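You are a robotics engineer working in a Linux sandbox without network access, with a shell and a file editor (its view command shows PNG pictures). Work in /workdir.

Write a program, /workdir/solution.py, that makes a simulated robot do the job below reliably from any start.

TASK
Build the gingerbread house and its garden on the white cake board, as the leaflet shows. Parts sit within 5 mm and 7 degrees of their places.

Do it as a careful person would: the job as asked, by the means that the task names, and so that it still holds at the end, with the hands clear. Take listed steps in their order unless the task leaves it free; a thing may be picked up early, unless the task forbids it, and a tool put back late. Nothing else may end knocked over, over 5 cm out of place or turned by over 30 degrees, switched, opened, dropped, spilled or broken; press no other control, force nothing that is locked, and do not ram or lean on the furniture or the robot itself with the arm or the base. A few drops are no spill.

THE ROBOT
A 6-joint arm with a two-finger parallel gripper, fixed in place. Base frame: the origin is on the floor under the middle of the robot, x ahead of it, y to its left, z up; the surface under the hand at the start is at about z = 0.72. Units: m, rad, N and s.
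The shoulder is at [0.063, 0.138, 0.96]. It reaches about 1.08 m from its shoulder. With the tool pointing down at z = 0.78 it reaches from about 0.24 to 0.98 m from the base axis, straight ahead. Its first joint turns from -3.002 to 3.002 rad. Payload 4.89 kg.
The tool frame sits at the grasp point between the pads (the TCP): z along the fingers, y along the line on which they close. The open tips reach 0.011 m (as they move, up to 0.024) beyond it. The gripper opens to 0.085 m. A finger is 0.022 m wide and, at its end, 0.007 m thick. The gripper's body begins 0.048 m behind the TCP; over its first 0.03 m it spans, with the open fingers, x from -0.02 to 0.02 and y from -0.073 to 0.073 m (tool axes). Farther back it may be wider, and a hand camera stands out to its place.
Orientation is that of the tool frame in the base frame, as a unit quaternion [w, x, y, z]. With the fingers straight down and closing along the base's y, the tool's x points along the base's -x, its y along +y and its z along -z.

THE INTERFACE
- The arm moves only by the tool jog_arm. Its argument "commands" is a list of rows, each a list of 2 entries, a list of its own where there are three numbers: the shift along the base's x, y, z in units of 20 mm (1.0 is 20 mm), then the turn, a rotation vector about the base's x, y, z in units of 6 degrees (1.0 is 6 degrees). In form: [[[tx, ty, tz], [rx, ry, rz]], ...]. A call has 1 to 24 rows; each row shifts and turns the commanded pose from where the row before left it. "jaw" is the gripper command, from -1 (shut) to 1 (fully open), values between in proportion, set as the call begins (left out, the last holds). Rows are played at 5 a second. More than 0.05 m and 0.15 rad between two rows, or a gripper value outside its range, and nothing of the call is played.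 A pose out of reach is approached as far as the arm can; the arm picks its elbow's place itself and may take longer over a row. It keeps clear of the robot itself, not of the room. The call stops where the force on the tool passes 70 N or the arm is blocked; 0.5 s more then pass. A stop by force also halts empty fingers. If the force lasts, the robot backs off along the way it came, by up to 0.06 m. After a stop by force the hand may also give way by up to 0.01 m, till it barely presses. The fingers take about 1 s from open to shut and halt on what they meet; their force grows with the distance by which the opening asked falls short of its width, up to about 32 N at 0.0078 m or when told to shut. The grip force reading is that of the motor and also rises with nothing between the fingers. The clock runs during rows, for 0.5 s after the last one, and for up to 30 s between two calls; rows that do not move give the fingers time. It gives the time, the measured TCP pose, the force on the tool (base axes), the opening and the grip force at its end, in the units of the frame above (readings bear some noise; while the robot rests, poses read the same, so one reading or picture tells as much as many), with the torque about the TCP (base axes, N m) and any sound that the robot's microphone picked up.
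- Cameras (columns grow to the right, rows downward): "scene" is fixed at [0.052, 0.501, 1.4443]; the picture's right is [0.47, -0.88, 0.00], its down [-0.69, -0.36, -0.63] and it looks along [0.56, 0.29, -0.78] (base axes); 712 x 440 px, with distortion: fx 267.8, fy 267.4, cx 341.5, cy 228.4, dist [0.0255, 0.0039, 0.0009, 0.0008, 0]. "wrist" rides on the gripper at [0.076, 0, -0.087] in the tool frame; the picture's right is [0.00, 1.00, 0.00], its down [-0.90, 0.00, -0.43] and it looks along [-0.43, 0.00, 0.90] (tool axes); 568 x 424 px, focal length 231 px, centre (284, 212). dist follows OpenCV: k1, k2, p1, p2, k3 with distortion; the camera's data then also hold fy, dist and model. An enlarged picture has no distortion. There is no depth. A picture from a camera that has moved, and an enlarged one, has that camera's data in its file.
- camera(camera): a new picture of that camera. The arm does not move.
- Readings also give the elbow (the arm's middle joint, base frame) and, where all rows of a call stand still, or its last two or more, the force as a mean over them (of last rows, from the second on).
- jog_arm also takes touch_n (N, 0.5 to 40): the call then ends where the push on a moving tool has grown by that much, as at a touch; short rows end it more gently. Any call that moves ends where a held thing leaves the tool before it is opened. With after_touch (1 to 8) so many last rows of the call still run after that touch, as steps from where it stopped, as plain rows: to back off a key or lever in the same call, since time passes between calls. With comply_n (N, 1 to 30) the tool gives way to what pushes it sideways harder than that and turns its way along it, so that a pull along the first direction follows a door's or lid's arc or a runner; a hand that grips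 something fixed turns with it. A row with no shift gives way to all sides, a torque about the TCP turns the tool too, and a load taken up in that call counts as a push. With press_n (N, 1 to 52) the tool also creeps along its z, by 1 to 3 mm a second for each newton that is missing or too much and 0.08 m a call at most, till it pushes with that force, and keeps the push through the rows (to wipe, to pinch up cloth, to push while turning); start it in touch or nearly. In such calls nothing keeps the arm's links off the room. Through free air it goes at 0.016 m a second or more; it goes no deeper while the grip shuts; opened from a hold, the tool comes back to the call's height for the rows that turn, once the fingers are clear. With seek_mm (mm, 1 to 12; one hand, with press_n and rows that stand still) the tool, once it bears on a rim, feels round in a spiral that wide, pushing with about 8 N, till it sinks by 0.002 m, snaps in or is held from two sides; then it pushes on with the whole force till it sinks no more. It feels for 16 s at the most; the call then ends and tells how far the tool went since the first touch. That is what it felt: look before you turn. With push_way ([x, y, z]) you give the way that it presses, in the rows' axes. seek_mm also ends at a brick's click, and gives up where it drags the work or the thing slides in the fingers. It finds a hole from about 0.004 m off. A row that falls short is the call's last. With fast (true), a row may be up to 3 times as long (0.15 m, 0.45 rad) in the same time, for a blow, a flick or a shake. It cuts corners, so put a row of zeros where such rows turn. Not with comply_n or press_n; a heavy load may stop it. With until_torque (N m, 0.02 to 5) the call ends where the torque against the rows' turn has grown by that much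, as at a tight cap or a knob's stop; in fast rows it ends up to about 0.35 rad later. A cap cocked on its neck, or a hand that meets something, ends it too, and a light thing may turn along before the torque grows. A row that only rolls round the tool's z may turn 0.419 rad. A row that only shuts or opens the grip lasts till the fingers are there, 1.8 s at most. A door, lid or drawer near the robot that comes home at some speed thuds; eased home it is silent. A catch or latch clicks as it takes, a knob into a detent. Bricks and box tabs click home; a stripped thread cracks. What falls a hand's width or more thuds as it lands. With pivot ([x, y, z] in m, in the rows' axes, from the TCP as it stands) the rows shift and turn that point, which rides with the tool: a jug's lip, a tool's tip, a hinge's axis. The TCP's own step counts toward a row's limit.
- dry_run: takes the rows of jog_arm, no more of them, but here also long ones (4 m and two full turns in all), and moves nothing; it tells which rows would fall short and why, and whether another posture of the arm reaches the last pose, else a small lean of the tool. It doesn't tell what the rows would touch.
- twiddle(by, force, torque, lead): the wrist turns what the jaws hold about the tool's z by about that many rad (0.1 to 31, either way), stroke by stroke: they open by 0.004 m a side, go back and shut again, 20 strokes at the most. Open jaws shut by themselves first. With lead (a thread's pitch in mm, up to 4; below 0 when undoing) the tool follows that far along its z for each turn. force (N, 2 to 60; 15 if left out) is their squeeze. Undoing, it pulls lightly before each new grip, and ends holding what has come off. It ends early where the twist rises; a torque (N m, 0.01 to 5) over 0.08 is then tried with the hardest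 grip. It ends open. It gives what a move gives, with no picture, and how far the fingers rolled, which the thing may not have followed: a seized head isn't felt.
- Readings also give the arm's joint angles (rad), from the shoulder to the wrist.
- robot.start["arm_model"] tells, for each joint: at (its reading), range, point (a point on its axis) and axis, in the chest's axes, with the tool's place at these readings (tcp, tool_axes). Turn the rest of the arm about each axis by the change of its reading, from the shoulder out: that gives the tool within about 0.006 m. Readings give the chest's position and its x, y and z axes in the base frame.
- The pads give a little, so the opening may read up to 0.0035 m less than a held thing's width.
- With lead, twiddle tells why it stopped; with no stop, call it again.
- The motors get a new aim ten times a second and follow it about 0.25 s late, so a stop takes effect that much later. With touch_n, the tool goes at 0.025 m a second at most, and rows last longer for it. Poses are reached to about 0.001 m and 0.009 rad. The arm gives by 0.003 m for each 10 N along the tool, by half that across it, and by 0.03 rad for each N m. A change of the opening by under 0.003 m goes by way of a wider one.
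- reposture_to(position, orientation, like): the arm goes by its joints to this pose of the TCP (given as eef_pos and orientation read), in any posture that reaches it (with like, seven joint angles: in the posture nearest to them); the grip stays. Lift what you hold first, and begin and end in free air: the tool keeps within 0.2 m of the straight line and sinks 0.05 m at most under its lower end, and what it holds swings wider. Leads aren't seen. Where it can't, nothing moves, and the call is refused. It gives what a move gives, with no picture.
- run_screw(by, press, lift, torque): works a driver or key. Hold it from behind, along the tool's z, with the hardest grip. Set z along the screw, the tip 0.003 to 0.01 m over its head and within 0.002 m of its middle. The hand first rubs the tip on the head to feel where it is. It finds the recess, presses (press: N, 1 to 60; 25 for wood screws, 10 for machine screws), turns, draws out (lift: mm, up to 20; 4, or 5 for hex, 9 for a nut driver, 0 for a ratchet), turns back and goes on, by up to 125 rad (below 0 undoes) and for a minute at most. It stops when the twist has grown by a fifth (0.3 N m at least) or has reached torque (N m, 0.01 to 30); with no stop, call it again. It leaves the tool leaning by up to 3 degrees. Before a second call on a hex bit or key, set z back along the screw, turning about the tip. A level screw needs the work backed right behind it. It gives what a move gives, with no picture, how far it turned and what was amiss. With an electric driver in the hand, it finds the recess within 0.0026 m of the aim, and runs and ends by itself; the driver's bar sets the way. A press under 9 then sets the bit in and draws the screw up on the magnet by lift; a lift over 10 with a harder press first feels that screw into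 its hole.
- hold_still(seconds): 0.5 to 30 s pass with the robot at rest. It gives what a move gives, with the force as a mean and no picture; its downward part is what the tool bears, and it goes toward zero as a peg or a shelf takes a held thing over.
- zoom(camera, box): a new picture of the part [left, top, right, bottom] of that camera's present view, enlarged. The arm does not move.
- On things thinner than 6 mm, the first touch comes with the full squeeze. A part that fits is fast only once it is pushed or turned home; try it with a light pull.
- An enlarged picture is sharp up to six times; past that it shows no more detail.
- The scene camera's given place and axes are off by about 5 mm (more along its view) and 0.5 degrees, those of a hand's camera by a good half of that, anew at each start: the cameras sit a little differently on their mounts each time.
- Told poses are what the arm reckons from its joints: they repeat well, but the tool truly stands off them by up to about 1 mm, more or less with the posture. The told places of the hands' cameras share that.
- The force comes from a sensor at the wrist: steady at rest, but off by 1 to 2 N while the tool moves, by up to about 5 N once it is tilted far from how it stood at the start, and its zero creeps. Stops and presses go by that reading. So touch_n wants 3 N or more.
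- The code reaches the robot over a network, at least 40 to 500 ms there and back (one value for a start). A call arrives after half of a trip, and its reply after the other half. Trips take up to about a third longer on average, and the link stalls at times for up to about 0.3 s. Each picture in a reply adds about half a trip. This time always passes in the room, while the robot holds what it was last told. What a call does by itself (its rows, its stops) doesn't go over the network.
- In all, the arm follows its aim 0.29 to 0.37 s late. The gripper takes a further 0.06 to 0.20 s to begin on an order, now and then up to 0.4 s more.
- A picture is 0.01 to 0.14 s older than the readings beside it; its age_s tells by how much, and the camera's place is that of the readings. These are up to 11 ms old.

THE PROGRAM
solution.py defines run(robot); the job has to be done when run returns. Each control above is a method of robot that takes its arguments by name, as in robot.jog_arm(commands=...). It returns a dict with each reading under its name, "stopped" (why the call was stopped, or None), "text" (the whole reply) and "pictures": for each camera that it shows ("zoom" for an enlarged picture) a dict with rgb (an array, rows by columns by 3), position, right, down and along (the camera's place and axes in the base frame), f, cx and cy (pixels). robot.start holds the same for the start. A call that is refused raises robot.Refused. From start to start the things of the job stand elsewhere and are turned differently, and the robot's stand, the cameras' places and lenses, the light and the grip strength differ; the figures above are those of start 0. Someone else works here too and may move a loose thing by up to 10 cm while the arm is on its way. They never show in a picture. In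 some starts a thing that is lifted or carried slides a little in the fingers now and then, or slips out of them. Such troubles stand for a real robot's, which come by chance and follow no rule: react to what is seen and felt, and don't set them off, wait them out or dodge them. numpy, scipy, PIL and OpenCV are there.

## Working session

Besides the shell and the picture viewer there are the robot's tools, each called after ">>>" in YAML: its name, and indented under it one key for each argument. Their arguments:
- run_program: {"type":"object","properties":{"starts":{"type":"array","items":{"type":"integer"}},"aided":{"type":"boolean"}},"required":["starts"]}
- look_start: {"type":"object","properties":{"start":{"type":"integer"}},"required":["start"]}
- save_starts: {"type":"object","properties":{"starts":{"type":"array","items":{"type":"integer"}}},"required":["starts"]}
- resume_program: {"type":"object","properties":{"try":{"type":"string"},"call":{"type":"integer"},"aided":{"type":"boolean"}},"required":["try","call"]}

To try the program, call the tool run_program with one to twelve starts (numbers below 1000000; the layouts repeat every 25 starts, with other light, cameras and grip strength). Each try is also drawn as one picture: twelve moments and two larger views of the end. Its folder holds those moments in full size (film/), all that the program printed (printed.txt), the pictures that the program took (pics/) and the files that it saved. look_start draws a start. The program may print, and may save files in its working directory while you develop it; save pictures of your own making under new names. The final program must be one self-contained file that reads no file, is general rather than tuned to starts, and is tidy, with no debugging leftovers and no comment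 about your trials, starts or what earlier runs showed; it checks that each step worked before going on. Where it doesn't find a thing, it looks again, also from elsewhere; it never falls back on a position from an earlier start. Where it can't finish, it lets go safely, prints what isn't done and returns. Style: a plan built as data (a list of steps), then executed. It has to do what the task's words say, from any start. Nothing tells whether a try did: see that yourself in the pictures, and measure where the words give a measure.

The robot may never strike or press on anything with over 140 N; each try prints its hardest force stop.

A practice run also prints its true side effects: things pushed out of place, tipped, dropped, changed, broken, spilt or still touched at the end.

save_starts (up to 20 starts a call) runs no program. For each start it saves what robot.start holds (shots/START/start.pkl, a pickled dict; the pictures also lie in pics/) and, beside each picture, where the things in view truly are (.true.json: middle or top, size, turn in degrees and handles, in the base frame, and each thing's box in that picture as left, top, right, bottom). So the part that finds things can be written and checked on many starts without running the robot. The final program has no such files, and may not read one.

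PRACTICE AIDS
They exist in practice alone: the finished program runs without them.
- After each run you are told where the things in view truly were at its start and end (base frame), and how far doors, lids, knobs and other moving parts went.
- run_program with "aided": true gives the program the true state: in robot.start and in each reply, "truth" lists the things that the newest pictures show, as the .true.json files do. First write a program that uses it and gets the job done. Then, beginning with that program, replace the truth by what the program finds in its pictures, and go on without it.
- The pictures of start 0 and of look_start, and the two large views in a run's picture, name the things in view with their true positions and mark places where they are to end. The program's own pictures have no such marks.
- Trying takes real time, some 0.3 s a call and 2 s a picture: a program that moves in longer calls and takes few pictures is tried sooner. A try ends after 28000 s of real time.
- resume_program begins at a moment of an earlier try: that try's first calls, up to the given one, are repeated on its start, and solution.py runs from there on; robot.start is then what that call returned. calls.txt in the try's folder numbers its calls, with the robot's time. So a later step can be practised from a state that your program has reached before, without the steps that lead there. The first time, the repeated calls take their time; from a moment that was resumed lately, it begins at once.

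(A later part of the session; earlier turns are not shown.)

```bash
cd /workdir && cat src/e_scene.py src/f_find.py
```

```text
# ---------------------------------------------------------------- what stands on the table

TABLE_TOP = 0.72


@dataclass(eq=False)
class Thing:
    shape: Shape
    pose: np.ndarray
    placed: bool = False

    @property
    def middle(self):
        return carry(self.pose, self.shape.body)

    @property
    def corners(self):
        return carry(self.pose, self.shape.corners)

    @property
    def upright(self):
        return self.pose[2, 2] > 0.9

    def gaps_to(self, other):
        return cKDTree(carry(other.pose, other.shape.cloud)).query(carry(self.pose, self.shape.sketch))[0]

    def squared(self):
        """The same thing; a round one that lies is spun so that its y is level."""
        if self.shape.round and not self.upright:
            self.pose = self.pose @ turn(0, 0, heading(self.pose[2, :2]))
        return self


def slab_gaps(thing, points):
    """How far points are from the box round a thing's first solid."""
    corners = thing.shape.solids[0].points
    beyond = abs(carry(inverse(thing.pose), points) - thing.shape.body) - np.ptp(corners, axis=0) / 2
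    return np.linalg.norm(np.maximum(beyond, 0), axis=-1) + np.minimum(beyond.max(-1), 0)


class Scene:
    """The table's height, the wall at its end, the boards and the leaflet (furniture), and the parts.

    Things that have not been found yet may stand up to clutter above the table.
    """

    def __init__(self):
        self.top, self.clutter, self.wall, self.furniture, self.parts = TABLE_TOP, LEAFLET.high, None, {}, []

    @property
    def board(self):
        return self.furniture[BOARD].pose

    @property
    def table(self):
        """A pose on the table under the cake board, with x along the row of boards and y away from the robot."""
        ahead = heading(self.board[:3, 3] - AXIS)
        if MAT in self.furniture:
            ahead += wrapped(4 * (heading(self.furniture[MAT].pose[:3, 1]) - ahead)) / 4
        return shift(*self.board[:2, 3], self.top) @ turn(0, 0, ahead - np.pi / 2)

    def missing(self, shape):
        return KIT[shape] - sum(part.shape is shape for part in self.parts)

    def loose(self, shape):
        return [part for part in self.parts if part.shape is shape and not part.placed]

    def admits(self, thing):
        """Whether such a part is missing, and no other is known to be where it is."""
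        return self.missing(thing.shape) and all((thing.gaps_to(part) < 4 * MM).mean() < 0.25 for part in self.parts)

    def move_board(self, pose):
        for part in self.parts:
            if part.placed:
                part.pose = pose @ inverse(self.board) @ part.pose
        self.furniture[BOARD] = Thing(BOARD, pose)

    def ground(self, points):
        """The height above the table of the surface under each point."""
        heights = np.zeros(np.shape(points)[:-1])
        for shape, thing in self.furniture.items():
            if shape is not LEAFLET:
                size = np.ptp(shape.solids[0].points, axis=0)
                over = (abs(carry(inverse(thing.pose), points)[..., :2]) < size[:2] / 2).all(-1)
                heights = np.where(over, size[2], heights)
        return heights

    def hidden(self, view, but=None):
        """The pixels that the hand, the leaflet and the known parts take up; for one part, those that may mask it."""
        mask, eye = view.blank(), view.pose[:3, 3]
        for thing in self.parts:
            behind = but and np.linalg.norm(thing.corners - eye, axis=1).min() > np.linalg.norm(but.middle - eye)
            if thing is not but and not (behind and thing.shape.colour != but.shape.colour):
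                view.silhouette(thing.shape.solids, thing.pose, mask)
        mask = cv2.dilate(mask, np.ones((5, 5), np.uint8))
        leaflet = self.furniture.get(LEAFLET)
        if leaflet and not (but and carry(inverse(leaflet.pose), but.middle)[1] < 0):
            view.silhouette(LEAFLET.solids, leaflet.pose, mask)
        return mask | view.hand


class Obstacles:
    """Measures how much room the robot has among the things of a scene."""

    def __init__(self, scene, but=None):
        self.scene = scene
        clouds = [carry(part.pose, part.shape.cloud) for part in scene.parts if part is not but]
        clouds += [carry(thing.pose, cloud) for thing in scene.furniture.values() for cloud in thing.shape.clouds[1:]]
        self.tree = cKDTree(np.vstack(clouds + [np.zeros((1, 3))]))

    def gaps(self, points, limit=0.1):
        gaps = self.tree.query(points, distance_upper_bound=limit)[0]
        gaps = np.minimum(gaps, points[:, 2] - self.scene.top)
        for thing in self.scene.furniture.values():
            gaps = np.minimum(gaps, slab_gaps(thing, points) - (8 * MM if thing.shape is LEAFLET else 0))
        if self.scene.wall is not None:
            gaps = np.minimum(gaps, -carry(inverse(self.scene.wall), points)[:, 0] - 5 * MM)
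        return gaps

    def masked(self, thing, eye):
        """How much of a thing other things hide from an eye, from 0 to 1."""
        points = carry(thing.pose, thing.shape.sketch[:24])
        points = points[self.gaps(points, 0.01) > 3 * MM]
        rays = points[:, None] + unit(eye - points)[:, None] * np.arange(0.005, 0.15, 0.004)[:, None]
        return (self.gaps(rays.reshape(-1, 3), 0.01) < 2.5 * MM).reshape(rays.shape[:2]).any(1).sum() / max(len(points), 1)

    def room(self, tool, opening, load=None, floor=0.0):
        """The least gap round the robot at a pose, with a load (points in the tool's frame); -1 out of reach.

        All that is lower than floor above the table counts as taken.
        """
        joints = joints_for(tool)
        if joints is None:
            return -1.0
        hand, chain = hand_balls(round(opening, 3)), skeleton(joints)[1]
        if load is not None:
            hand = np.vstack([hand, np.c_[load, np.zeros(len(load))]])
        centres, small = carry(tool, hand[:, :3]), hand[:, 3] < 15 * MM
        forearm = np.linspace(chain[1], chain[2], 9)
        links = np.vstack([forearm, np.linspace(chain[2], chain[3], 4), np.linspace(chain[3], chain[4], 3)])
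        itself = np.linalg.norm(centres[~small, None] - forearm, axis=2).min(1) - hand[~small, 3] - 0.045
        column = np.linalg.norm(np.vstack([centres, chain[3:]])[:, :2] - AXIS[:2], axis=1) - 0.2
        return min((self.gaps(centres[small], 0.04) - hand[small, 3]).min(), itself.min(), column.min(),
                   (self.gaps(centres[~small]) - hand[~small, 3]).min(), self.gaps(links).min() - 0.06,
                   (centres[:, 2] - hand[:, 3]).min() - self.scene.top - max(floor, self.scene.clutter))

    def clear(self, poses, opening, load=None, margin=0.0, floor=0.0):
        return all(self.room(pose, opening, load, floor) > margin for pose in poses[::5] + poses)

    def lift_to_clear(self, shape, pose):
        """How far a part has to be raised from a pose to stand free of everything."""
        points = carry(pose, shape.cloud)
        lifts = np.arange(0.15, -MM, -MM)
        return next((lift for lift in lifts if self.gaps(points + lift * UP, 0.01).min() < 1.5 * MM), 0.0)

    def route(self, start, end, opening, load=None):
        """Poses that lead from start to end well clear of everything, over the top if need be; or None."""
        low = min(self.room(start, opening, load), self.room(end, opening, load), 0.014) - 2 * MM
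        near = np.linalg.norm(step_between(start, end) / slack_of(130, 40)) < 1
        if near and low > 4 * MM and self.clear(line(start, end, 0.01), opening, load, low):
            return line(start, end, 0.025)
        for height in np.arange(0.12, 0.42, 0.03):
            up, over = (raised(pose, self.scene.top + height) for pose in (start, end))
            if (self.clear(sweep(up, over, 0.015, 0.08), opening, load, 0.012, 0.07)
                    and self.clear(line(start, up, 0.01) + line(over, end, 0.01), opening, load, min(low, 4 * MM))):
                return ((line(start, up, 0.025) if up is not start else []) + sweep(up, over)
                        + (line(over, end, 0.025) if over is not end else []))
        return None


def raised(pose, height):
    """The pose lifted to a height, and drawn in as far as the arm's reach then demands."""
    if pose[2, 3] >= height:
        return pose
    inward = -level(heading(pose[:3, 3] - AXIS))
    options = [moved(pose, (height - pose[2, 3]) * UP + 0.02 * k * inward) for k in range(12)]
    return next((option for option in options if joints_for(option) is not None), options[0])


# ---------------------------------------------------------------- searching pictures for things

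class Field:
    """How strongly pictures show a colour at the points over a level patch of the table."""

    def __init__(self, views, colour, patch, half, step, hidden=None, ground=None):
        self.step, self.layers, self.slices = step, {}, {}
        self.unknown = {"pale": 0.5, "white": 0.5, "dark": 0.1}.get(colour, 0.2)
        self.size = tuple(int(2 * length / step) + 1 for length in half)
        self.corner = patch @ shift(-half[0], -half[1], 0)
        self.images = {}
        for view in views:
            scale = view.scale(view.on_plane(view.size / 2, patch[2, 3]))
            weight = 1 - (hidden[view] if hidden else view.hand).astype(np.float32)
            image = np.dstack([view.shows(colour, scale) * weight, weight]) * np.float32(scale * MM)
            self.images[view] = cv2.GaussianBlur(image, (0, 0), max(0.4 * step * scale, 0.3))
        cells = np.stack(np.meshgrid(*map(np.arange, self.size), [0]), -1)[:, :, 0]
        self.places = carry(self.corner, cells * step)
        self.floors = np.round(ground(self.places) / step).astype(int) if ground else np.zeros(cells.shape[:2], int)

    def slice(self, height):
        if height not in self.slices:
            total = np.zeros(self.size[::-1] + (2,), np.float32)
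            for view, image in self.images.items():
                local = inverse(view.pose) @ self.corner
                lens = np.array([[view.f, 0, view.centre[0] - 0.5], [0, view.f, view.centre[1] - 0.5], [0, 0, 1]])
                plane = np.c_[local[:3, :2] * self.step, local[:3, 3] + local[:3, 2] * height * self.step]
                total += cv2.warpPerspective(image, lens @ plane, self.size, flags=cv2.INTER_LINEAR | cv2.WARP_INVERSE_MAP)
            self.slices[height] = (total[..., 0] + 0.05 * self.unknown) / (total[..., 1] + 0.05)
        return self.slices[height]

    def layer(self, height):
        """The values so many steps above the ground."""
        if height not in self.layers:
            self.layers[height] = sum(self.slice(height + floor) * (self.floors == floor)
                                      for floor in np.unique(self.floors)).astype(np.float32)
        return self.layers[height]

    def scan(self, inside, outside, yaws, count=1, allowed=True, apart=0.012):
        """The best level poses for a pattern of points that should show the colour and points that should not."""
        points = np.vstack([inside, outside])
        weights = np.r_[np.full(len(inside), 1 / len(inside)), np.full(len(outside), -1 / len(outside))]
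        pad = int(np.linalg.norm(points[:, :2], axis=1).max() / self.step) + 2
        heights = np.round(points[:, 2] / self.step).astype(int)
        layers = {k: np.pad(self.layer(k), pad, constant_values=self.unknown) for k in set(heights)}
        wide, deep = self.size
        best, best_yaw = np.full((deep, wide), -1, np.float32), np.zeros((deep, wide), np.float32)
        for yaw in yaws:
            cells = np.round(carry(turn(0, 0, yaw), points)[:, :2] / self.step).astype(int) + pad
            total = np.zeros((deep, wide), np.float32)
            for (i, j), k, weight in zip(cells, heights, weights):
                cv2.scaleAdd(layers[k][j:j + deep, i:i + wide], weight, total, total)
            best_yaw[total > best] = yaw
            best = np.maximum(best, total)
        best = np.where(allowed, best, -1).astype(np.float32)
        rows, columns = np.nonzero(best == cv2.dilate(best, np.ones((2 * int(apart / self.step) + 1,) * 2, np.uint8)))
        peaks = [(rows[k], columns[k]) for k in np.argsort(-best[rows, columns])[:count]]
        return [(best[j, i], self.corner @ shift(*self.step * np.array([i, j, self.floors[j, i]])) @ turn(0, 0, best_yaw[j, i]))
                for j, i in peaks]


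def along(outline, gap, z=0.0):
    """Points all round an outline (mm), in metres."""
    sides = zip(outline, np.roll(outline, -1, 0))
    points = np.vstack([np.linspace(a, b, int(np.linalg.norm(b - a) / gap) + 1, endpoint=False) for a, b in sides])
    return np.c_[points, np.full(len(points), z)] * MM


def patch_at(point, z):
    return shift(point[0], point[1], z)


def find_board(views, near, span, yaws):
    """The cake board by the pattern of its slots, within span of a point of its top; or None."""
    field = Field(views, "dark", patch_at(near, near[2]), (span + 0.17, span + 0.17), 3 * MM)
    slots = np.vstack([along(inset(slot, 3.3), 12) for slot in SLOTS])
    plain = np.vstack([along(inset(slot, -6), 16) for slot in SLOTS] + [along(inset(BOARD_EDGE, 8), 30)])
    plain = plain[cKDTree(slots).query(plain)[0] > 8 * MM]
    allowed = np.linalg.norm(field.places - near, axis=2) < span
    fits = [fit_board(pose, views, slack_of(5, (1, 1, 3)), (3, 3, 1.5, 0.7))
            for score, pose in field.scan(scattered(slots, 50), scattered(plain, 70), yaws, 3, allowed) if score > 0.15]
    return max((found for found in fits if found.good(0.55, 40)), key=lambda found: found.count, default=None)


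def white_of(board, views):
    spots = carry(board, along(inset(BOARD_EDGE, 9), 10))
    tints = [tint_of(view.read(cv2.blur(view.rgb, (5, 5)), view.project(spots)[None])[0][
                         view.at(view.hand, view.project(spots)) == 0]) for view in views]
    return np.median(np.vstack(tints), axis=0)


def calibrate(lens, sightings):
    """Sets the camera's seat so that all views agree on the board; returns its pose. sightings: view -> board's pose."""
    marks = [m for view, pose in sightings.items() for m in board_marks(view, pose, 2.5, view.hand)]
    first, units = next(iter(sightings.values())), slack_of(3, 0.3)

    def misfits(steps):
        lens.seat = nudged(np.eye(4), steps[:6] * units)
        board = nudged(first, steps[6:] * units)
        return np.concatenate([0.15 * m.weights * m.errors(board) for m in marks] + [0.3 * steps[:6], steps[9:11]])

    steps = least_squares(misfits, np.zeros(12)).x
    steps = least_squares(misfits, steps, loss="soft_l1", f_scale=0.1).x
    misfits(steps)
    return nudged(first, steps[6:] * units)


def find_tray(shape, scene, views, hidden):
    """A parts board by its outline and by the dark grooves between its rails; or None."""
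    patch = patch_at(scene.board[:3, 3], scene.top + TRAY_THICK)
    grooves = down_the_middle(GROOVES[shape], 12) + RAIL_HIGH / 2 * UP
    ridges = np.vstack([grooves + (0, side, 0) for side in (-8 * MM, 8 * MM)]) + RAIL_HIGH / 2 * UP
    yaws = [quarter * np.pi / 2 + lean * DEG for quarter in range(4) for lean in (-2, 0, 2)]
    best, most = None, 0.03
    for colour in ("mat",) if shape is MAT else ("white", "pale"):
        field = Field(views, colour, patch, (0.7, 0.7), 6 * MM, hidden)
        free = (np.linalg.norm(field.places - patch[:3, 3], axis=2) < 0.5) & (scene.ground(field.places) == 0)
        for _, pose in field.scan(*(along(inset(TRAY_EDGE, by), 20) for by in (7, -8)), np.arange(0, np.pi, 3 * DEG), 4, free, 0.05):
            dark = Field(views, "dark", pose, (0.15, 0.15), 2 * MM, hidden)
            score, pose = dark.scan(grooves, ridges, yaws, 1, np.linalg.norm(dark.places - pose[:3, 3], axis=2) < 12 * MM)[0]
            found = fit_shape(shape, pose, views, slack_of((10, 10, 0.3), (0.1, 0.1, 3)), (14, 8, 4, 2), hidden)
            if found.good(0.35, 60) and score * found.share > most:
                best, most = Thing(shape, found.pose), score * found.share
    return best


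def landmarks(first, second):
    """The points in space at which two views show the same mark."""
    sift, found = cv2.SIFT_create(contrastThreshold=0.02), []
    for view in (first, second):
        grey = np.clip(view.rgb.mean(2) * 110 / np.median(view.rgb[view.hand == 0]), 0, 255).astype(np.uint8)
        found.append(sift.detectAndCompute(grey, 1 - view.hand))
    pairs = cv2.BFMatcher(crossCheck=True).match(found[0][1], found[1][1])
    pixels = np.array([(found[0][0][pair.queryIdx].pt, found[1][0][pair.trainIdx].pt) for pair in pairs]) + 0.25
    a, b = first.rays(pixels[:, 0]), second.rays(pixels[:, 1])
    between, normal = second.pose[:3, 3] - first.pose[:3, 3], np.cross(a, b)
    depth = (np.cross(between, b) * normal).sum(1) / (normal ** 2).sum(1)
    return (first.pose[:3, 3] + depth[:, None] * a)[(abs(unit(normal) @ between) < 3 * MM) & (depth > 0)]


def find_leaflet(scene, views):
    """The leaflet by its print: the only marks that lie in a leaning plane behind the cake board."""
    patch = patch_at(scene.board[:3, 3], scene.top) @ turn(0, 0, heading(scene.board[:3, 3] - AXIS) - np.pi / 2)
    points = carry(inverse(patch), np.vstack([landmarks(*pair) for pair in combinations(views, 2)]))
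    points = points[(abs(points - (0, 0.35, 0.15)) < (0.5, 0.3, 0.13)).all(1)]
    best, on_it = None, points[:0]
    for yaw in np.arange(-45, 45) * DEG:
        plane = turn(0, 0, yaw) @ turn(-LEAFLET_LEAN, 0, 0)
        depths = points @ plane[:3, 1]
        for near in abs(depths[:, None] - depths[::4]).T < 5 * MM:
            if near.sum() > len(on_it):
                best, on_it = plane, points[near]
    if len(on_it) < 25:
        return None
    local = carry(inverse(best), on_it)
    depth = local[:, 1].mean() + 2 * MM
    across = np.sort(local[:, 0])
    counts = np.searchsorted(across, across + 0.41) - np.arange(len(across))
    middle = (across[counts.argmax()] + across[counts.argmax() + counts.max() - 1]) / 2
    return Thing(LEAFLET, patch @ best @ shift(middle, depth, depth * np.tan(LEAFLET_LEAN)))


def find_wall(scene, views, hidden):
    """Where the table top ends beyond the pink board, as a pose whose x points into the wall."""
    mat = scene.furniture[MAT].pose
    outward = heading(mat[:3, 3] - scene.board[:3, 3])
    yaw = min((heading(mat[:3, 0]) + k * np.pi / 2 for k in range(4)), key=lambda angle: abs(wrapped(angle - outward)))
    patch = patch_at(mat[:3, 3], scene.top) @ turn(0, 0, yaw)
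    field = Field(views, "pale", patch @ shift(0.4, 0, 0), (0.3, 0.3), 4 * MM, hidden)
    beyond = np.array([(x, y, 0) for x in (0.005, 0.012, 0.02) for y in np.linspace(-0.16, 0.16, 17)])
    ahead = carry(inverse(patch), field.places)
    score, pose = field.scan(beyond, beyond * (-1, 1, 1), np.arange(-6, 7) * DEG, 1, (ahead[..., 0] > 0.15) & (abs(ahead[..., 1]) < 0.005))[0]
    return pose if score > 0.04 else None


@lru_cache(maxsize=None)
def pattern(shape, rest):
    """The colour that a resting shape shows from above, points on that part of it, and points in the air round it."""
    pose = resting(shape, RESTS[shape][rest][0])
    solid = int(shape is CHIMNEY and rest == 0)
    cloud = carry(pose, shape.clouds[solid])
    body = cloud.mean(0) + 0.85 * (cloud - cloud.mean(0))
    planes = ConvexHull(carry(pose, shape.solids[solid].points)).equations
    box = np.stack(np.meshgrid(*[np.arange(a - 0.016, b + 0.017, 3 * MM) for a, b in zip(body.min(0), body.max(0))]), -1)
    box = box.reshape(-1, 3)
    outside = (box @ planes[:, :3].T + planes[:, 3]).max(1)
    abreast = (box[:, 2] > max(cloud[:, 2].min(), 0)) & (box[:, 2] < body[:, 2].max() + (1 if solid else 8) * MM)
    count = 20 if shape.radius < 0.015 or shape is LOLLIPOP else 40
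    return shape.solids[solid].colour, scattered(body, count), scattered(box[abreast & (abs(outside - 6 * MM) < 2 * MM)], count)


def with_stick(pose, views, hidden):
    """A lollipop's pose with its ball fitted, and turned to where the pictures show its stick."""
    def marker(view, trial, reach):
        return outline_marks(view, LOLLIPOP.solids[:1], trial, reach, hidden[view])

    about = frame(origin=carry(pose, LOLLIPOP.body))
    ball = carry(fit(pose, views, marker, slack_of(5, 0.01), np.array([5, 2.5, 1]) * MM, about).pose, LOLLIPOP.body)
    ways = np.array([np.cos(rise) * level(bearing) + np.sin(rise) * UP for rise in np.arange(-32, 21, 4) * DEG
                     for bearing in np.arange(0, 360, 3) * DEG])
    points = ball + ways[:, None] * np.linspace(16, 58, 15)[:, None] * MM
    total, seen = 0, 0
    for view in views:
        width, pixels = view.scale(ball) * MM, view.project(points)
        logs = np.log(cv2.GaussianBlur(view.rgb, (0, 0), max(width, 0.5)) + 5)
        aside = unit(pixels[:, -1:] - pixels[:, :1])[..., ::-1] * [-1, 1] * 5.5 * width
        ridge = np.minimum(*[(view.read(logs, pixels) - view.read(logs, pixels + k * aside))[..., 1:].mean(-1) for k in (-1, 1)])
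        shown = (view.at(hidden[view], pixels) == 0) & (np.linalg.norm(pixels - view.project(ball), axis=-1) > 14 * width)
        total, seen = total + (np.clip(ridge, -0.1, 0.3) * shown).sum(1), seen + shown.sum(1)
    return frame(origin=ball) @ swing(UP, -ways[(total / (seen + 10)).argmax()]) @ shift(*-LOLLIPOP.body)


def floor_under(scene, thing):
    """The height below which a standing part is hidden by the rails or the slot that it stands in."""
    ground = scene.ground(thing.middle)
    if ground > TRAY_THICK:
        return scene.top + ground + (MM if thing.upright else -0.01)
    return scene.top + ground + RAIL_HIGH + 3 * MM if thing.shape.flat and thing.upright else -np.inf


def refit(scene, thing, views, slack, reaches, hidden=None):
    """A fit of the thing to pictures, and a merit from 0 to 1: outline found, times body in the right colour."""
    shape, floor = thing.shape, floor_under(scene, thing)
    hidden = hidden or {view: scene.hidden(view, thing) for view in views}
    found = fit_shape(shape, thing.pose, views, slack, reaches, hidden, floor, frame(origin=thing.middle))
    body = carry(found.pose, shape.body + 0.8 * (scattered(shape.clouds[0], 60) - shape.body))
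    fills = [np.zeros(0)]
    for view in views:
        pixels = view.project(body[body[:, 2] > floor])
        pixels = pixels[view.at(view.silhouette(shape.solids[1:], found.pose, hidden[view].copy()), pixels) == 0]
        if len(pixels):
            colours = view.read(cv2.blur(view.rgb, (3, 3)), pixels[None])[0]
            fills.append(softly(view.lens.kinship(colours, shape.colour) + 0.05, 0.04))
    fills = np.concatenate(fills)
    fill = min(fills.sum() / (len(fills) + 2) / (0.7 if shape.flat or shape is ROOF else 0.85), 1)
    return found, found.share * fill * found.count / (found.count + 4)


def candidates(scene, shape, views, patch, half, step, count):
    """Things of a shape that the pictures may show over a patch, each with its merit."""
    hidden = {view: scene.hidden(view) for view in views}
    fields = {colour: Field(views, colour, patch, half, step, hidden, scene.ground)
              for colour in {pattern(shape, rest)[0] for rest in range(len(RESTS[shape]))}}
    for rest, (tipped, period) in enumerate(RESTS[shape]):
        colour, inside, outside = pattern(shape, rest)
        field, apart = fields[colour], max(0.012, 0.4 * shape.radius)
        yaws = np.arange(0, period, (7.5 if shape.radius > 0.03 else 15) * DEG) if period and shape is not LOLLIPOP else [0]
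        peaks = field.scan(inside, outside, yaws, count, apart=apart)
        for tray in (tray for tray in GROOVES if tray in scene.furniture and shape.flat and rest == 0):
            local = inverse(patch) @ scene.furniture[tray].pose
            grooves = cKDTree(carry(patch @ local, down_the_middle(GROOVES[tray], 3))[:, :2])
            peaks += field.scan(inside, outside, [heading(local[:3, 0])], count, grooves.query(field.places[..., :2])[0] < 5 * MM, apart)
        for score, place in peaks:
            thing = Thing(shape, place @ resting(shape, tipped))
            near = [view for view in views if view.holds(thing.middle)]
            if score > 0.1 and near:
                if shape is LOLLIPOP:
                    thing.pose = with_stick(thing.pose, near, hidden)
                found, merit = refit(scene, thing, near, slack_of((5, 5, 3), (3, 3, 12)), (5, 4, 2, 1, 0.6), hidden)
                yield merit, Thing(shape, found.pose)


def search(scene, views, patch, half, step, least):
    """Adds to the scene those of its missing parts that the pictures surely show over a patch.

    Returns the points at which they may show others, the likeliest first.
    """
    finds = []
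    for sure in (0.75, least):
        finds = sorted((find for shape in KIT if scene.missing(shape)
                        for find in candidates(scene, shape, views, patch, half, step, 2 * scene.missing(shape) + 2)),
                       key=lambda find: -find[0] - 2 * find[1].shape.radius)
        for merit, thing in finds:
            if merit > sure and scene.admits(thing):
                scene.parts.append(thing.squared())
    return [thing.middle for merit, thing in finds if merit > 0.3 and scene.admits(thing)]
```

```bash
cd /workdir && cat src/g_look.py src/h_grasp.py
```

```text
# ---------------------------------------------------------------- looking round

def disc(middle, radius):
    return middle + np.c_[circle(radius, corners=8), np.zeros(8)]


class Surveyor:
    """Moves the hand about and keeps the scene up to date."""

    def __init__(self, robot):
        self.arm, self.scene = Arm(robot), Scene()
        self.fixed_camera = robot.start["pictures"]["scene"]

    def travel(self, pose, load=None):
        route = Obstacles(self.scene).route(self.arm.aim, pose, self.arm.opening, load)
        if route is None:
            raise Trouble("no free way")
        if self.arm.follow(route):
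            raise Trouble(self.arm.stopped)
        self.arm.trim()

    def look(self, point, radius=None, distance=0.4, bearing=None, dip=60 * DEG, thing=None):
        """A view of a point, enlarged to hold that radius: as nearly from the asked side as room and sight allow."""
        bearing = heading(point - AXIS) if bearing is None else bearing
        obstacles, others, options = Obstacles(self.scene), Obstacles(self.scene, thing), []
        for aside, steeper, farther in product((0, 20, -20, 45, -45, 75, -75, 110, -110), (0, -12, 12, 24), (1, 1.2, 1.5)):
            pose = looking(point, distance * farther, bearing + aside * DEG, dip + steeper * DEG)
            cost = abs(aside) / 45 + abs(steeper) / 15 + (farther - 1) * 4
            if thing and joints_for(pose) is not None:
                cost += 6 * others.masked(thing, carry(pose, CAMERA[:3, 3]))
                cost += 3 * thing.shape.flat * thing.upright * (1 - abs(level(bearing + aside * DEG) @ thing.pose[:3, 1]))
            options.append((cost, pose))
        for _, pose in sorted(options, key=lambda option: option[0]):
            if (min(obstacles.room(pose, opening, floor=0.05) for opening in (FULL_OPENING, self.arm.opening)) > 0.02
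                    and obstacles.route(self.arm.aim, pose, self.arm.opening)):
                self.travel(pose)
                if self.arm.opening < FULL_OPENING - 5 * MM:
                    self.arm.grip(FULL_OPENING)
                if radius is None:
                    return self.arm.picture()
                return self.arm.picture(np.vstack([disc(point, radius), thing.corners if thing else point]))
        raise Trouble("no place to look from")

    def looks(self, *requests):
        """The views for those of the requests (arguments of look) that can be had."""
        views = []
        for request in requests:
            with suppress(Trouble):
                views.append(self.look(*request))
        return views

    def first_sight_of_board(self):
        """Wide views, beginning where the fixed camera points, until one shows the cake board."""
        eye, along = np.array(self.fixed_camera["position"]), np.array(self.fixed_camera["along"])
        facing = heading(self.arm.pose[:3, 3] - AXIS)
        facing += np.clip(wrapped(heading(eye + along * (TABLE_TOP - eye[2]) / along[2] - AXIS) - facing), -30 * DEG, 30 * DEG)
        for aside, reach in ((0, 0.6), (20, 0.6), (-20, 0.6), (0, 0.75), (45, 0.6), (-35, 0.6), (75, 0.6)):
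            point = AXIS + reach * level(facing + aside * DEG) + (TABLE_TOP + BOARD_THICK) * UP
            views = self.looks((point, None, 0.55, None, 65 * DEG))
            found = views and find_board(views, point, 0.5, np.arange(0, 360, 4) * DEG)
            if found:
                return found.pose
        raise Trouble("the cake board is not in sight")

    def survey(self):
        """Finds the cake board, calibrates the camera on it, and finds the furniture and the parts."""
        scene, lens = self.scene, self.arm.lens
        scene.move_board(self.first_sight_of_board())
        middle = scene.board[:3, 3]
        ahead = heading(middle - AXIS)
        behind = frame(origin=middle) @ turn(0, 0, ahead - np.pi / 2)
        wide = self.looks(*[(carry(behind, (x, 0.16, 0)), None, 0.61, ahead, 52 * DEG) for x in (-0.2, 0, 0.2)])
        scene.move_board(fit_board(scene.board, wide, slack_of(5, (0.1, 0.1, 3)), (3, 1.5, 1)).pose)
        self.furnish(wide)
        scene.clutter = TRAY_THICK + GABLE.high + 0.01
        close = self.looks(*[(middle, 0.14, 0.28, ahead + aside * DEG, dip * DEG)
                             for aside, dip in ((60, 50), (30, 80), (0, 48), (-30, 80), (-60, 50))])
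        sightings = {view: self.sight_board(view) for view in close}
        sightings = {view: found.pose for view, found in sightings.items() if found}
        if len(sightings) < 3:
            raise Trouble("the cake board does not show well enough")
        board = calibrate(lens, sightings)
        scene.move_board(frame(origin=board[:3, 3]) @ turn(0, 0, heading(board[:3, 0])))
        scene.top = board[2, 3] - BOARD_THICK
        self.furnish(wide)
        for x, bearing in ((-0.25, 10), (0.25, -10), (0, 0)):
            if len(scene.furniture) < 4 or scene.wall is None:
                wide += self.looks((carry(behind, (x, 0.05, 0)), 0.33, 0.52, ahead + bearing * DEG, 65 * DEG))
                self.furnish(wide)
        self.find_parts()
        scene.clutter = 0.0

    def sight_board(self, view):
        """The cake board in one view, even if it has been moved; or None."""
        hidden = {view: self.scene.hidden(view)}
        found = fit_board(self.scene.board, [view], slack_of(4, (0.3, 0.3, 1)), (5, 3, 1.5, 0.7), hidden)
        if found.good(0.55, 25):
            return found
        return find_board([view], self.scene.board[:3, 3], 0.13, np.arange(0, 360, 3) * DEG)

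    def furnish(self, views):
        """Finds the leaflet, the two parts boards and the wall in wide views."""
        scene = self.scene
        self.arm.lens.white = white_of(scene.board, views)
        scene.furniture = {BOARD: scene.furniture[BOARD]}
        hidden = {view: view.silhouette(BOARD.solids, scene.board, view.hand.copy()) for view in views}
        for shape in (LEAFLET, MAT, RACK):
            thing = find_leaflet(scene, views) if shape is LEAFLET else find_tray(shape, scene, views, hidden)
            if thing:
                scene.furniture[shape] = thing
                for view in views:
                    view.silhouette(shape.solids, thing.pose, hidden[view])
        scene.wall = find_wall(scene, views, hidden) if MAT in scene.furniture else None

    def find_parts(self):
        scene, table = self.scene, self.scene.table
        ahead = heading(table[:3, 1])
        stations = [(-0.3, 0.0, 25, 52), (-0.3, 0.0, -12, 50), (0.0, -0.06, 0, 68), (0.25, -0.04, -10, 62),
                    (0.42, -0.04, -35, 62), (0.44, 0.2, -20, 56), (0.2, 0.2, 5, 60)]
        views = self.looks(*[(carry(table, (x, y, 0.02)), 0.2, 0.43, ahead + aside * DEG, dip * DEG) for x, y, aside, dip in stations])
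        self.hunt(search(scene, views, table @ shift(0.05, 0.07, 0), (0.6, 0.36), 3 * MM, 0.6), KIT)

    def hunt(self, leads, shapes):
        """Looks closely at the leads, and then all over the table, till no part of those shapes is missing."""
        scene, tried = self.scene, []
        table = carry(scene.table, [(x, y, 0) for y in (-0.12, 0.06, 0.24) for x in (0.48, 0.3, 0.12, -0.06, -0.24, -0.42)])
        queue = [(point, 0.08) for point in leads[:6]] + [(point, 0.14) for point in table]
        while queue and any(scene.missing(shape) for shape in shapes):
            point, radius = queue.pop(0)
            if radius < 0.1 and any(np.linalg.norm(point - other) < 0.03 for other in tried):
                continue
            tried += [point] * (radius < 0.1)
            queue = [(lead, 0.08) for lead in self.search_round(point, radius)[:2] if len(tried) < 14] + queue

    def search_round(self, point, radius):
        """Looks at a spot from two sides for missing parts; returns the doubtful finds."""
        point, ahead = np.r_[point[:2], self.scene.top + 0.02], heading(point - AXIS)
        views = self.looks(*[(point, radius, 0.16 + 1.2 * radius, ahead + aside * DEG, 55 * DEG) for aside in (30, -30)])
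        return search(self.scene, views, patch_at(point, self.scene.top), (radius + 0.08,) * 2, 2.5 * MM, 0.52)

    def sight(self, thing, slack=slack_of(4, 5), least=0.5):
        """Looks at a part from one side, if need be from two more, and mends its pose; returns the views, or None."""
        ahead = heading(thing.middle - AXIS)
        for aside, dip in ((0, 50), (55, 62), (-55, 62)):
            view = self.look(thing.middle, thing.shape.radius + 0.035, 0.19 + thing.shape.radius / 2, ahead + aside * DEG, dip * DEG, thing)
            found, merit = refit(self.scene, thing, [view], slack, (5, 3, 1.5, 0.6))
            if merit > least:
                thing.pose = found.pose
                return [view]
            if merit < 0.1 and found.share < 0.3 and not thing.placed:
                break
        return None


# ---------------------------------------------------------------- choosing grasps

@dataclass(eq=False)
class Pinch:
    """Where the pads may bear on a part (mm)."""
    spots: list             # points midway between the pads that they should cover
    ways: list              # the directions along which they may close
    width: float
    squeeze: float          # the jaws are asked for so much less than the width: a light grip, as biscuits snap
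    spare: float = 12       # they open so much wider to come and go
    floor: float = -99      # the fingertips stay above this height of the part
    play: float = 0.7       # degrees by which the part may sit askew between the pads
    cost: float = 0

    def __post_init__(self):
        self.spots, self.floor = np.array(self.spots, float) * MM, self.floor * MM
        self.shut, self.open, self.width = (self.width - self.squeeze) * MM, (self.width + self.spare) * MM, self.width * MM
        self.axes = [frame(np.column_stack([np.cross(way, down), way, down])) @ turn(0, angle, 0)
                     for way in self.ways for down in [unit(np.cross(way, np.cross(way, UP)))]
                     for angle in np.arange(-180, 180, 10) * DEG]


ACROSS_X, ACROSS_Y = ([level(angle), -level(angle)] for angle in (0, np.pi / 2))
CORNERWISE = [level(angle * DEG) for angle in (40, 140, 220, 320)]
ALL_ROUND = [level(angle) for angle in np.arange(0, 360, 15) * DEG]


def by_the_faces(shape, depth):
    low = shape.high / MM - depth
    return Pinch([(x, 0, low + z) for x in (-6, 0, 6) for z in (3, 8, 13)], ACROSS_Y, 6, 2, 6)


PINCHES = {
    GABLE: [by_the_faces(GABLE, 40)], WALL: [by_the_faces(WALL, 22)], FENCE: [by_the_faces(FENCE, 20)],
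    FOOT: [by_the_faces(FOOT, 30)], TIP: [by_the_faces(TIP, 18)],
    ROOF: [Pinch([(0, 0, z) for z in range(10, 17)], ALL_ROUND, 18, 3.5, floor=7.5, play=2)],
    CHIMNEY: [Pinch([(x, 0, z) for x in (-5, 0, 5) for z in (22, 27, 32)], ACROSS_Y, 22.4, 2.4),
              Pinch([(0, y, z) for y in (-3, 0, 3) for z in (22, 27, 32)], ACROSS_X, 33.9, 2.4, cost=0.3),
              Pinch([(0, 0, z) for z in (22, 27, 32)], CORNERWISE, 40.2, 2.8, play=6, cost=4)],
    LOLLIPOP: [Pinch(np.vstack([np.eye(3), -np.eye(3)]) * 2.5 + BALL_AT * UP, ALL_ROUND, 23, 3.5, 10, play=4)],
    **{shape: [Pinch([(0, 0, z) for z in range(7, 13)], ALL_ROUND, 17.8, 2.8, 10, play=2)] for shape in GUMDROPS.values()},
}


@dataclass
class Transfer:
    """A way to take a part from where it is to a goal."""
    pinch: Pinch
    hold: np.ndarray        # the tool's pose in the part's frame
    goal: np.ndarray        # the part's pose at the end
    cost: float


AWKWARD = 3.3       # the cost of a transfer above which a stop on the way is considered
PAD_PLACES = np.array([(aside, 0, depth) for aside in np.arange(-9, 10, 1.5) for depth in np.arange(0, 17, 0.75)]) * MM


def pads_on(pinch, axes, poses, obstacles):
    """The hold with those axes that covers the spots best, the fingertips staying free at all of the part's poses."""
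    reach, middle = tip_reach(pinch.width), pinch.spots.mean(0)
    spots = (pinch.spots - middle) @ axes[:3, :3] - PAD_PLACES[:, None]
    cover = np.clip(np.minimum(11 * MM - abs(spots[..., 0]), -spots[..., 2]) / (2.5 * MM), 0, 1).mean(1)
    costs = 4 * (1 - cover) + 12 * abs(PAD_PLACES[:, 0]) + 8 * PAD_PLACES[:, 2]
    tips = np.array([(x * 11 * MM, side * y, 0) for x in (-1, 0, 1) for side in (-1, 1)
                     for y in (pinch.width / 2, pinch.open / 2 + 7 * MM)])
    tips = middle + (PAD_PLACES[:, None] + tips) @ axes[:3, :3].T
    gaps = np.min([obstacles.gaps(carry(pose, tips).reshape(-1, 3), 0.01).reshape(len(tips), -1).min(1) for pose in poses], 0)
    costs = costs + 150 * np.maximum(3 * MM - gaps, 0)
    costs[(gaps < 1.3 * MM) | (tips[..., 2].min(1) < pinch.floor) | (cover < 0.5)] = np.inf
    best = costs.argmin()
    return frame(axes[:3, :3], middle + axes[:3, :3] @ (PAD_PLACES[best] - reach * UP)), costs[best]


def stand_off(shape, transfer):
    """How far the tool draws back along its z to have the fingertips well clear of the part."""
    corners = carry(inverse(transfer.hold), shape.cloud)
    between = corners[(abs(corners[:, 0]) < 0.02) & (abs(corners[:, 1]) < transfer.pinch.open / 2 + 0.015)]
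    return tip_reach(transfer.pinch.width) - between[:, 2].min() + 0.012


def strain(tool):
    """A cost for leaning the tool and for coming near the arm's limits; inf out of reach."""
    lean = angle_between(tool[:3, 2], -UP)
    joints = joints_for(tool) if lean < 72 * DEG else None
    if joints is None:
        return np.inf
    margin = np.minimum(joints - JOINT_RANGE[:, 0], JOINT_RANGE[:, 1] - joints)
    return (lean / (45 * DEG)) ** 2 + 3 * np.maximum(0.35 - margin, 0).sum() + 0.04 * abs(joints[5])


def ranked_grasps(thing, goal, obstacles):
    """The grasps (cost, pinch, axes, goal as spun) that may serve at both ends, by a rough cost."""
    shape, options, tolls = thing.shape, [], {}

    def toll(tool, pinch):
        key = (pinch, *np.round(tool[:3].ravel(), 4))
        if key not in tolls:
            tolls[key] = strain(tool)
            if tolls[key] < np.inf:
                tolls[key] += 200 * max(-obstacles.room(tool, pinch.open), 0)
        return tolls[key]

    ends = [goal @ spin for spin in spins(shape)]
    for pinch in PINCHES[shape]:
        for axes in pinch.axes:
            rough = frame(axes[:3, :3], pinch.spots.mean(0) - tip_reach(pinch.width) * axes[:3, 2])
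            tool, blind = thing.pose @ rough, max(goal[2, :3] @ axes[:3, 0], 0)
            if abs(tool[2, 1]) < 0.45 and toll(tool, pinch) < np.inf:
                cost = toll(tool, pinch) + 6 * tool[2, 1] ** 2 + pinch.cost + (3 if shape is LOLLIPOP else 0.3) * blind
                options += [(cost + toll(end @ rough, pinch), pinch, axes, end) for end in ends]
    return sorted((option for option in options if option[0] < np.inf), key=lambda option: option[0])


def best_transfer(scene, thing, goal, patience=120):
    """The cheapest way to take a part to a goal in one grasp, or None."""
    shape, everything, others = thing.shape, Obstacles(scene), Obstacles(scene, thing)
    lifts = [others.lift_to_clear(shape, pose) + 0.03 for pose in (thing.pose, goal)]
    best, hopeless = None, set()
    for cost, pinch, axes, end in ranked_grasps(thing, goal, others):
        sites = [(pinch, *np.round((pose @ axes)[:3].ravel(), 4)) for pose in (thing.pose, end)]
        if patience <= 0 or best and cost >= best.cost:
            break
        if hopeless.intersection(sites):
            continue
        patience -= 4 if best else 1
        hold, fit_cost = pads_on(pinch, axes, (thing.pose, end), others)
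        if fit_cost == np.inf:
            hopeless.update(site for site, pose in zip(sites, (thing.pose, end))
                            if pads_on(pinch, axes, (pose,), others)[1] == np.inf)
            continue
        transfer = Transfer(pinch, hold, end, cost + fit_cost)
        back = shift(0, 0, -stand_off(shape, transfer))
        for site, pose, lift, obstacles in zip(sites, (thing.pose, end), lifts, (everything, others)):
            tool = pose @ hold
            room = min([obstacles.room(step, pinch.open) for step in [tool] + line(tool, tool @ back, 0.012)]
                       + [others.room(step, pinch.width) for step in line(tool, moved(tool, lift * UP), 0.015)])
            if room < 0.8 * MM:
                hopeless.add(site)
                break
            transfer.cost += 100 * max(3 * MM - room, 0) + 30 * max(0.016 - obstacles.room(tool @ back, pinch.open), 0)
        else:
            best = transfer if best is None or transfer.cost < best.cost else best
    return best


def parking_places(scene, thing, rest):
    """Poses in which a part could rest so on the pink board, with room all round; the handiest first."""
    if MAT not in scene.furniture:
        return []
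    shape, mat, obstacles = thing.shape, scene.furniture[MAT].pose, Obstacles(scene, thing)
    tipped, period = RESTS[shape][rest]
    places = []
    for yaw in np.arange(0, period, 45 * DEG) if period else [0]:
        lying = turn(0, 0, yaw) @ resting(shape, tipped)
        points, options = carry(lying, shape.sketch[:50]), []
        for x, y in product(np.arange(-0.09, 0.091, 0.02), np.arange(-0.1, 0.061, 0.02)):
            if (abs(points[:, :2] + (x, y)) < (0.125, 0.135)).all():
                gap = obstacles.tree.query(carry(mat, points + (x, y, 0)), distance_upper_bound=0.06)[0].min()
                options += [(min(gap, 0.06) - 0.05 * np.hypot(x + 0.02, y + 0.03), mat @ shift(x, y, 0) @ lying)] * bool(gap > 0.012)
        places += sorted(options, key=lambda option: -option[0])[:1]
    return [pose for _, pose in sorted(places, key=lambda place: -place[0])]


def next_transfer(scene, thing, goal, stops=2):
    """The first transfer on a way to the goal with at most so many stops on the pink board; or None.

    Its cost is that of the worst transfer on the way; a stop is made only where going direct is awkward.
    """
    best, start = best_transfer(scene, thing, goal, 150 if stops else 50), thing.pose
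    for further in range(stops):
        for place in (place for rest in range(len(RESTS[thing.shape])) for place in parking_places(scene, thing, rest)):
            if best and best.cost < AWKWARD or best and further:
                return best
            first = best_transfer(scene, thing, place, 50)
            if first:
                thing.pose = place
                onward = next_transfer(scene, thing.squared(), goal, further)
                thing.pose = start
                if onward:
                    first.cost = max(first.cost - first.pinch.cost, onward.cost) + 0.6
                    best = first if best is None or first.cost < best.cost else best
    return best
```

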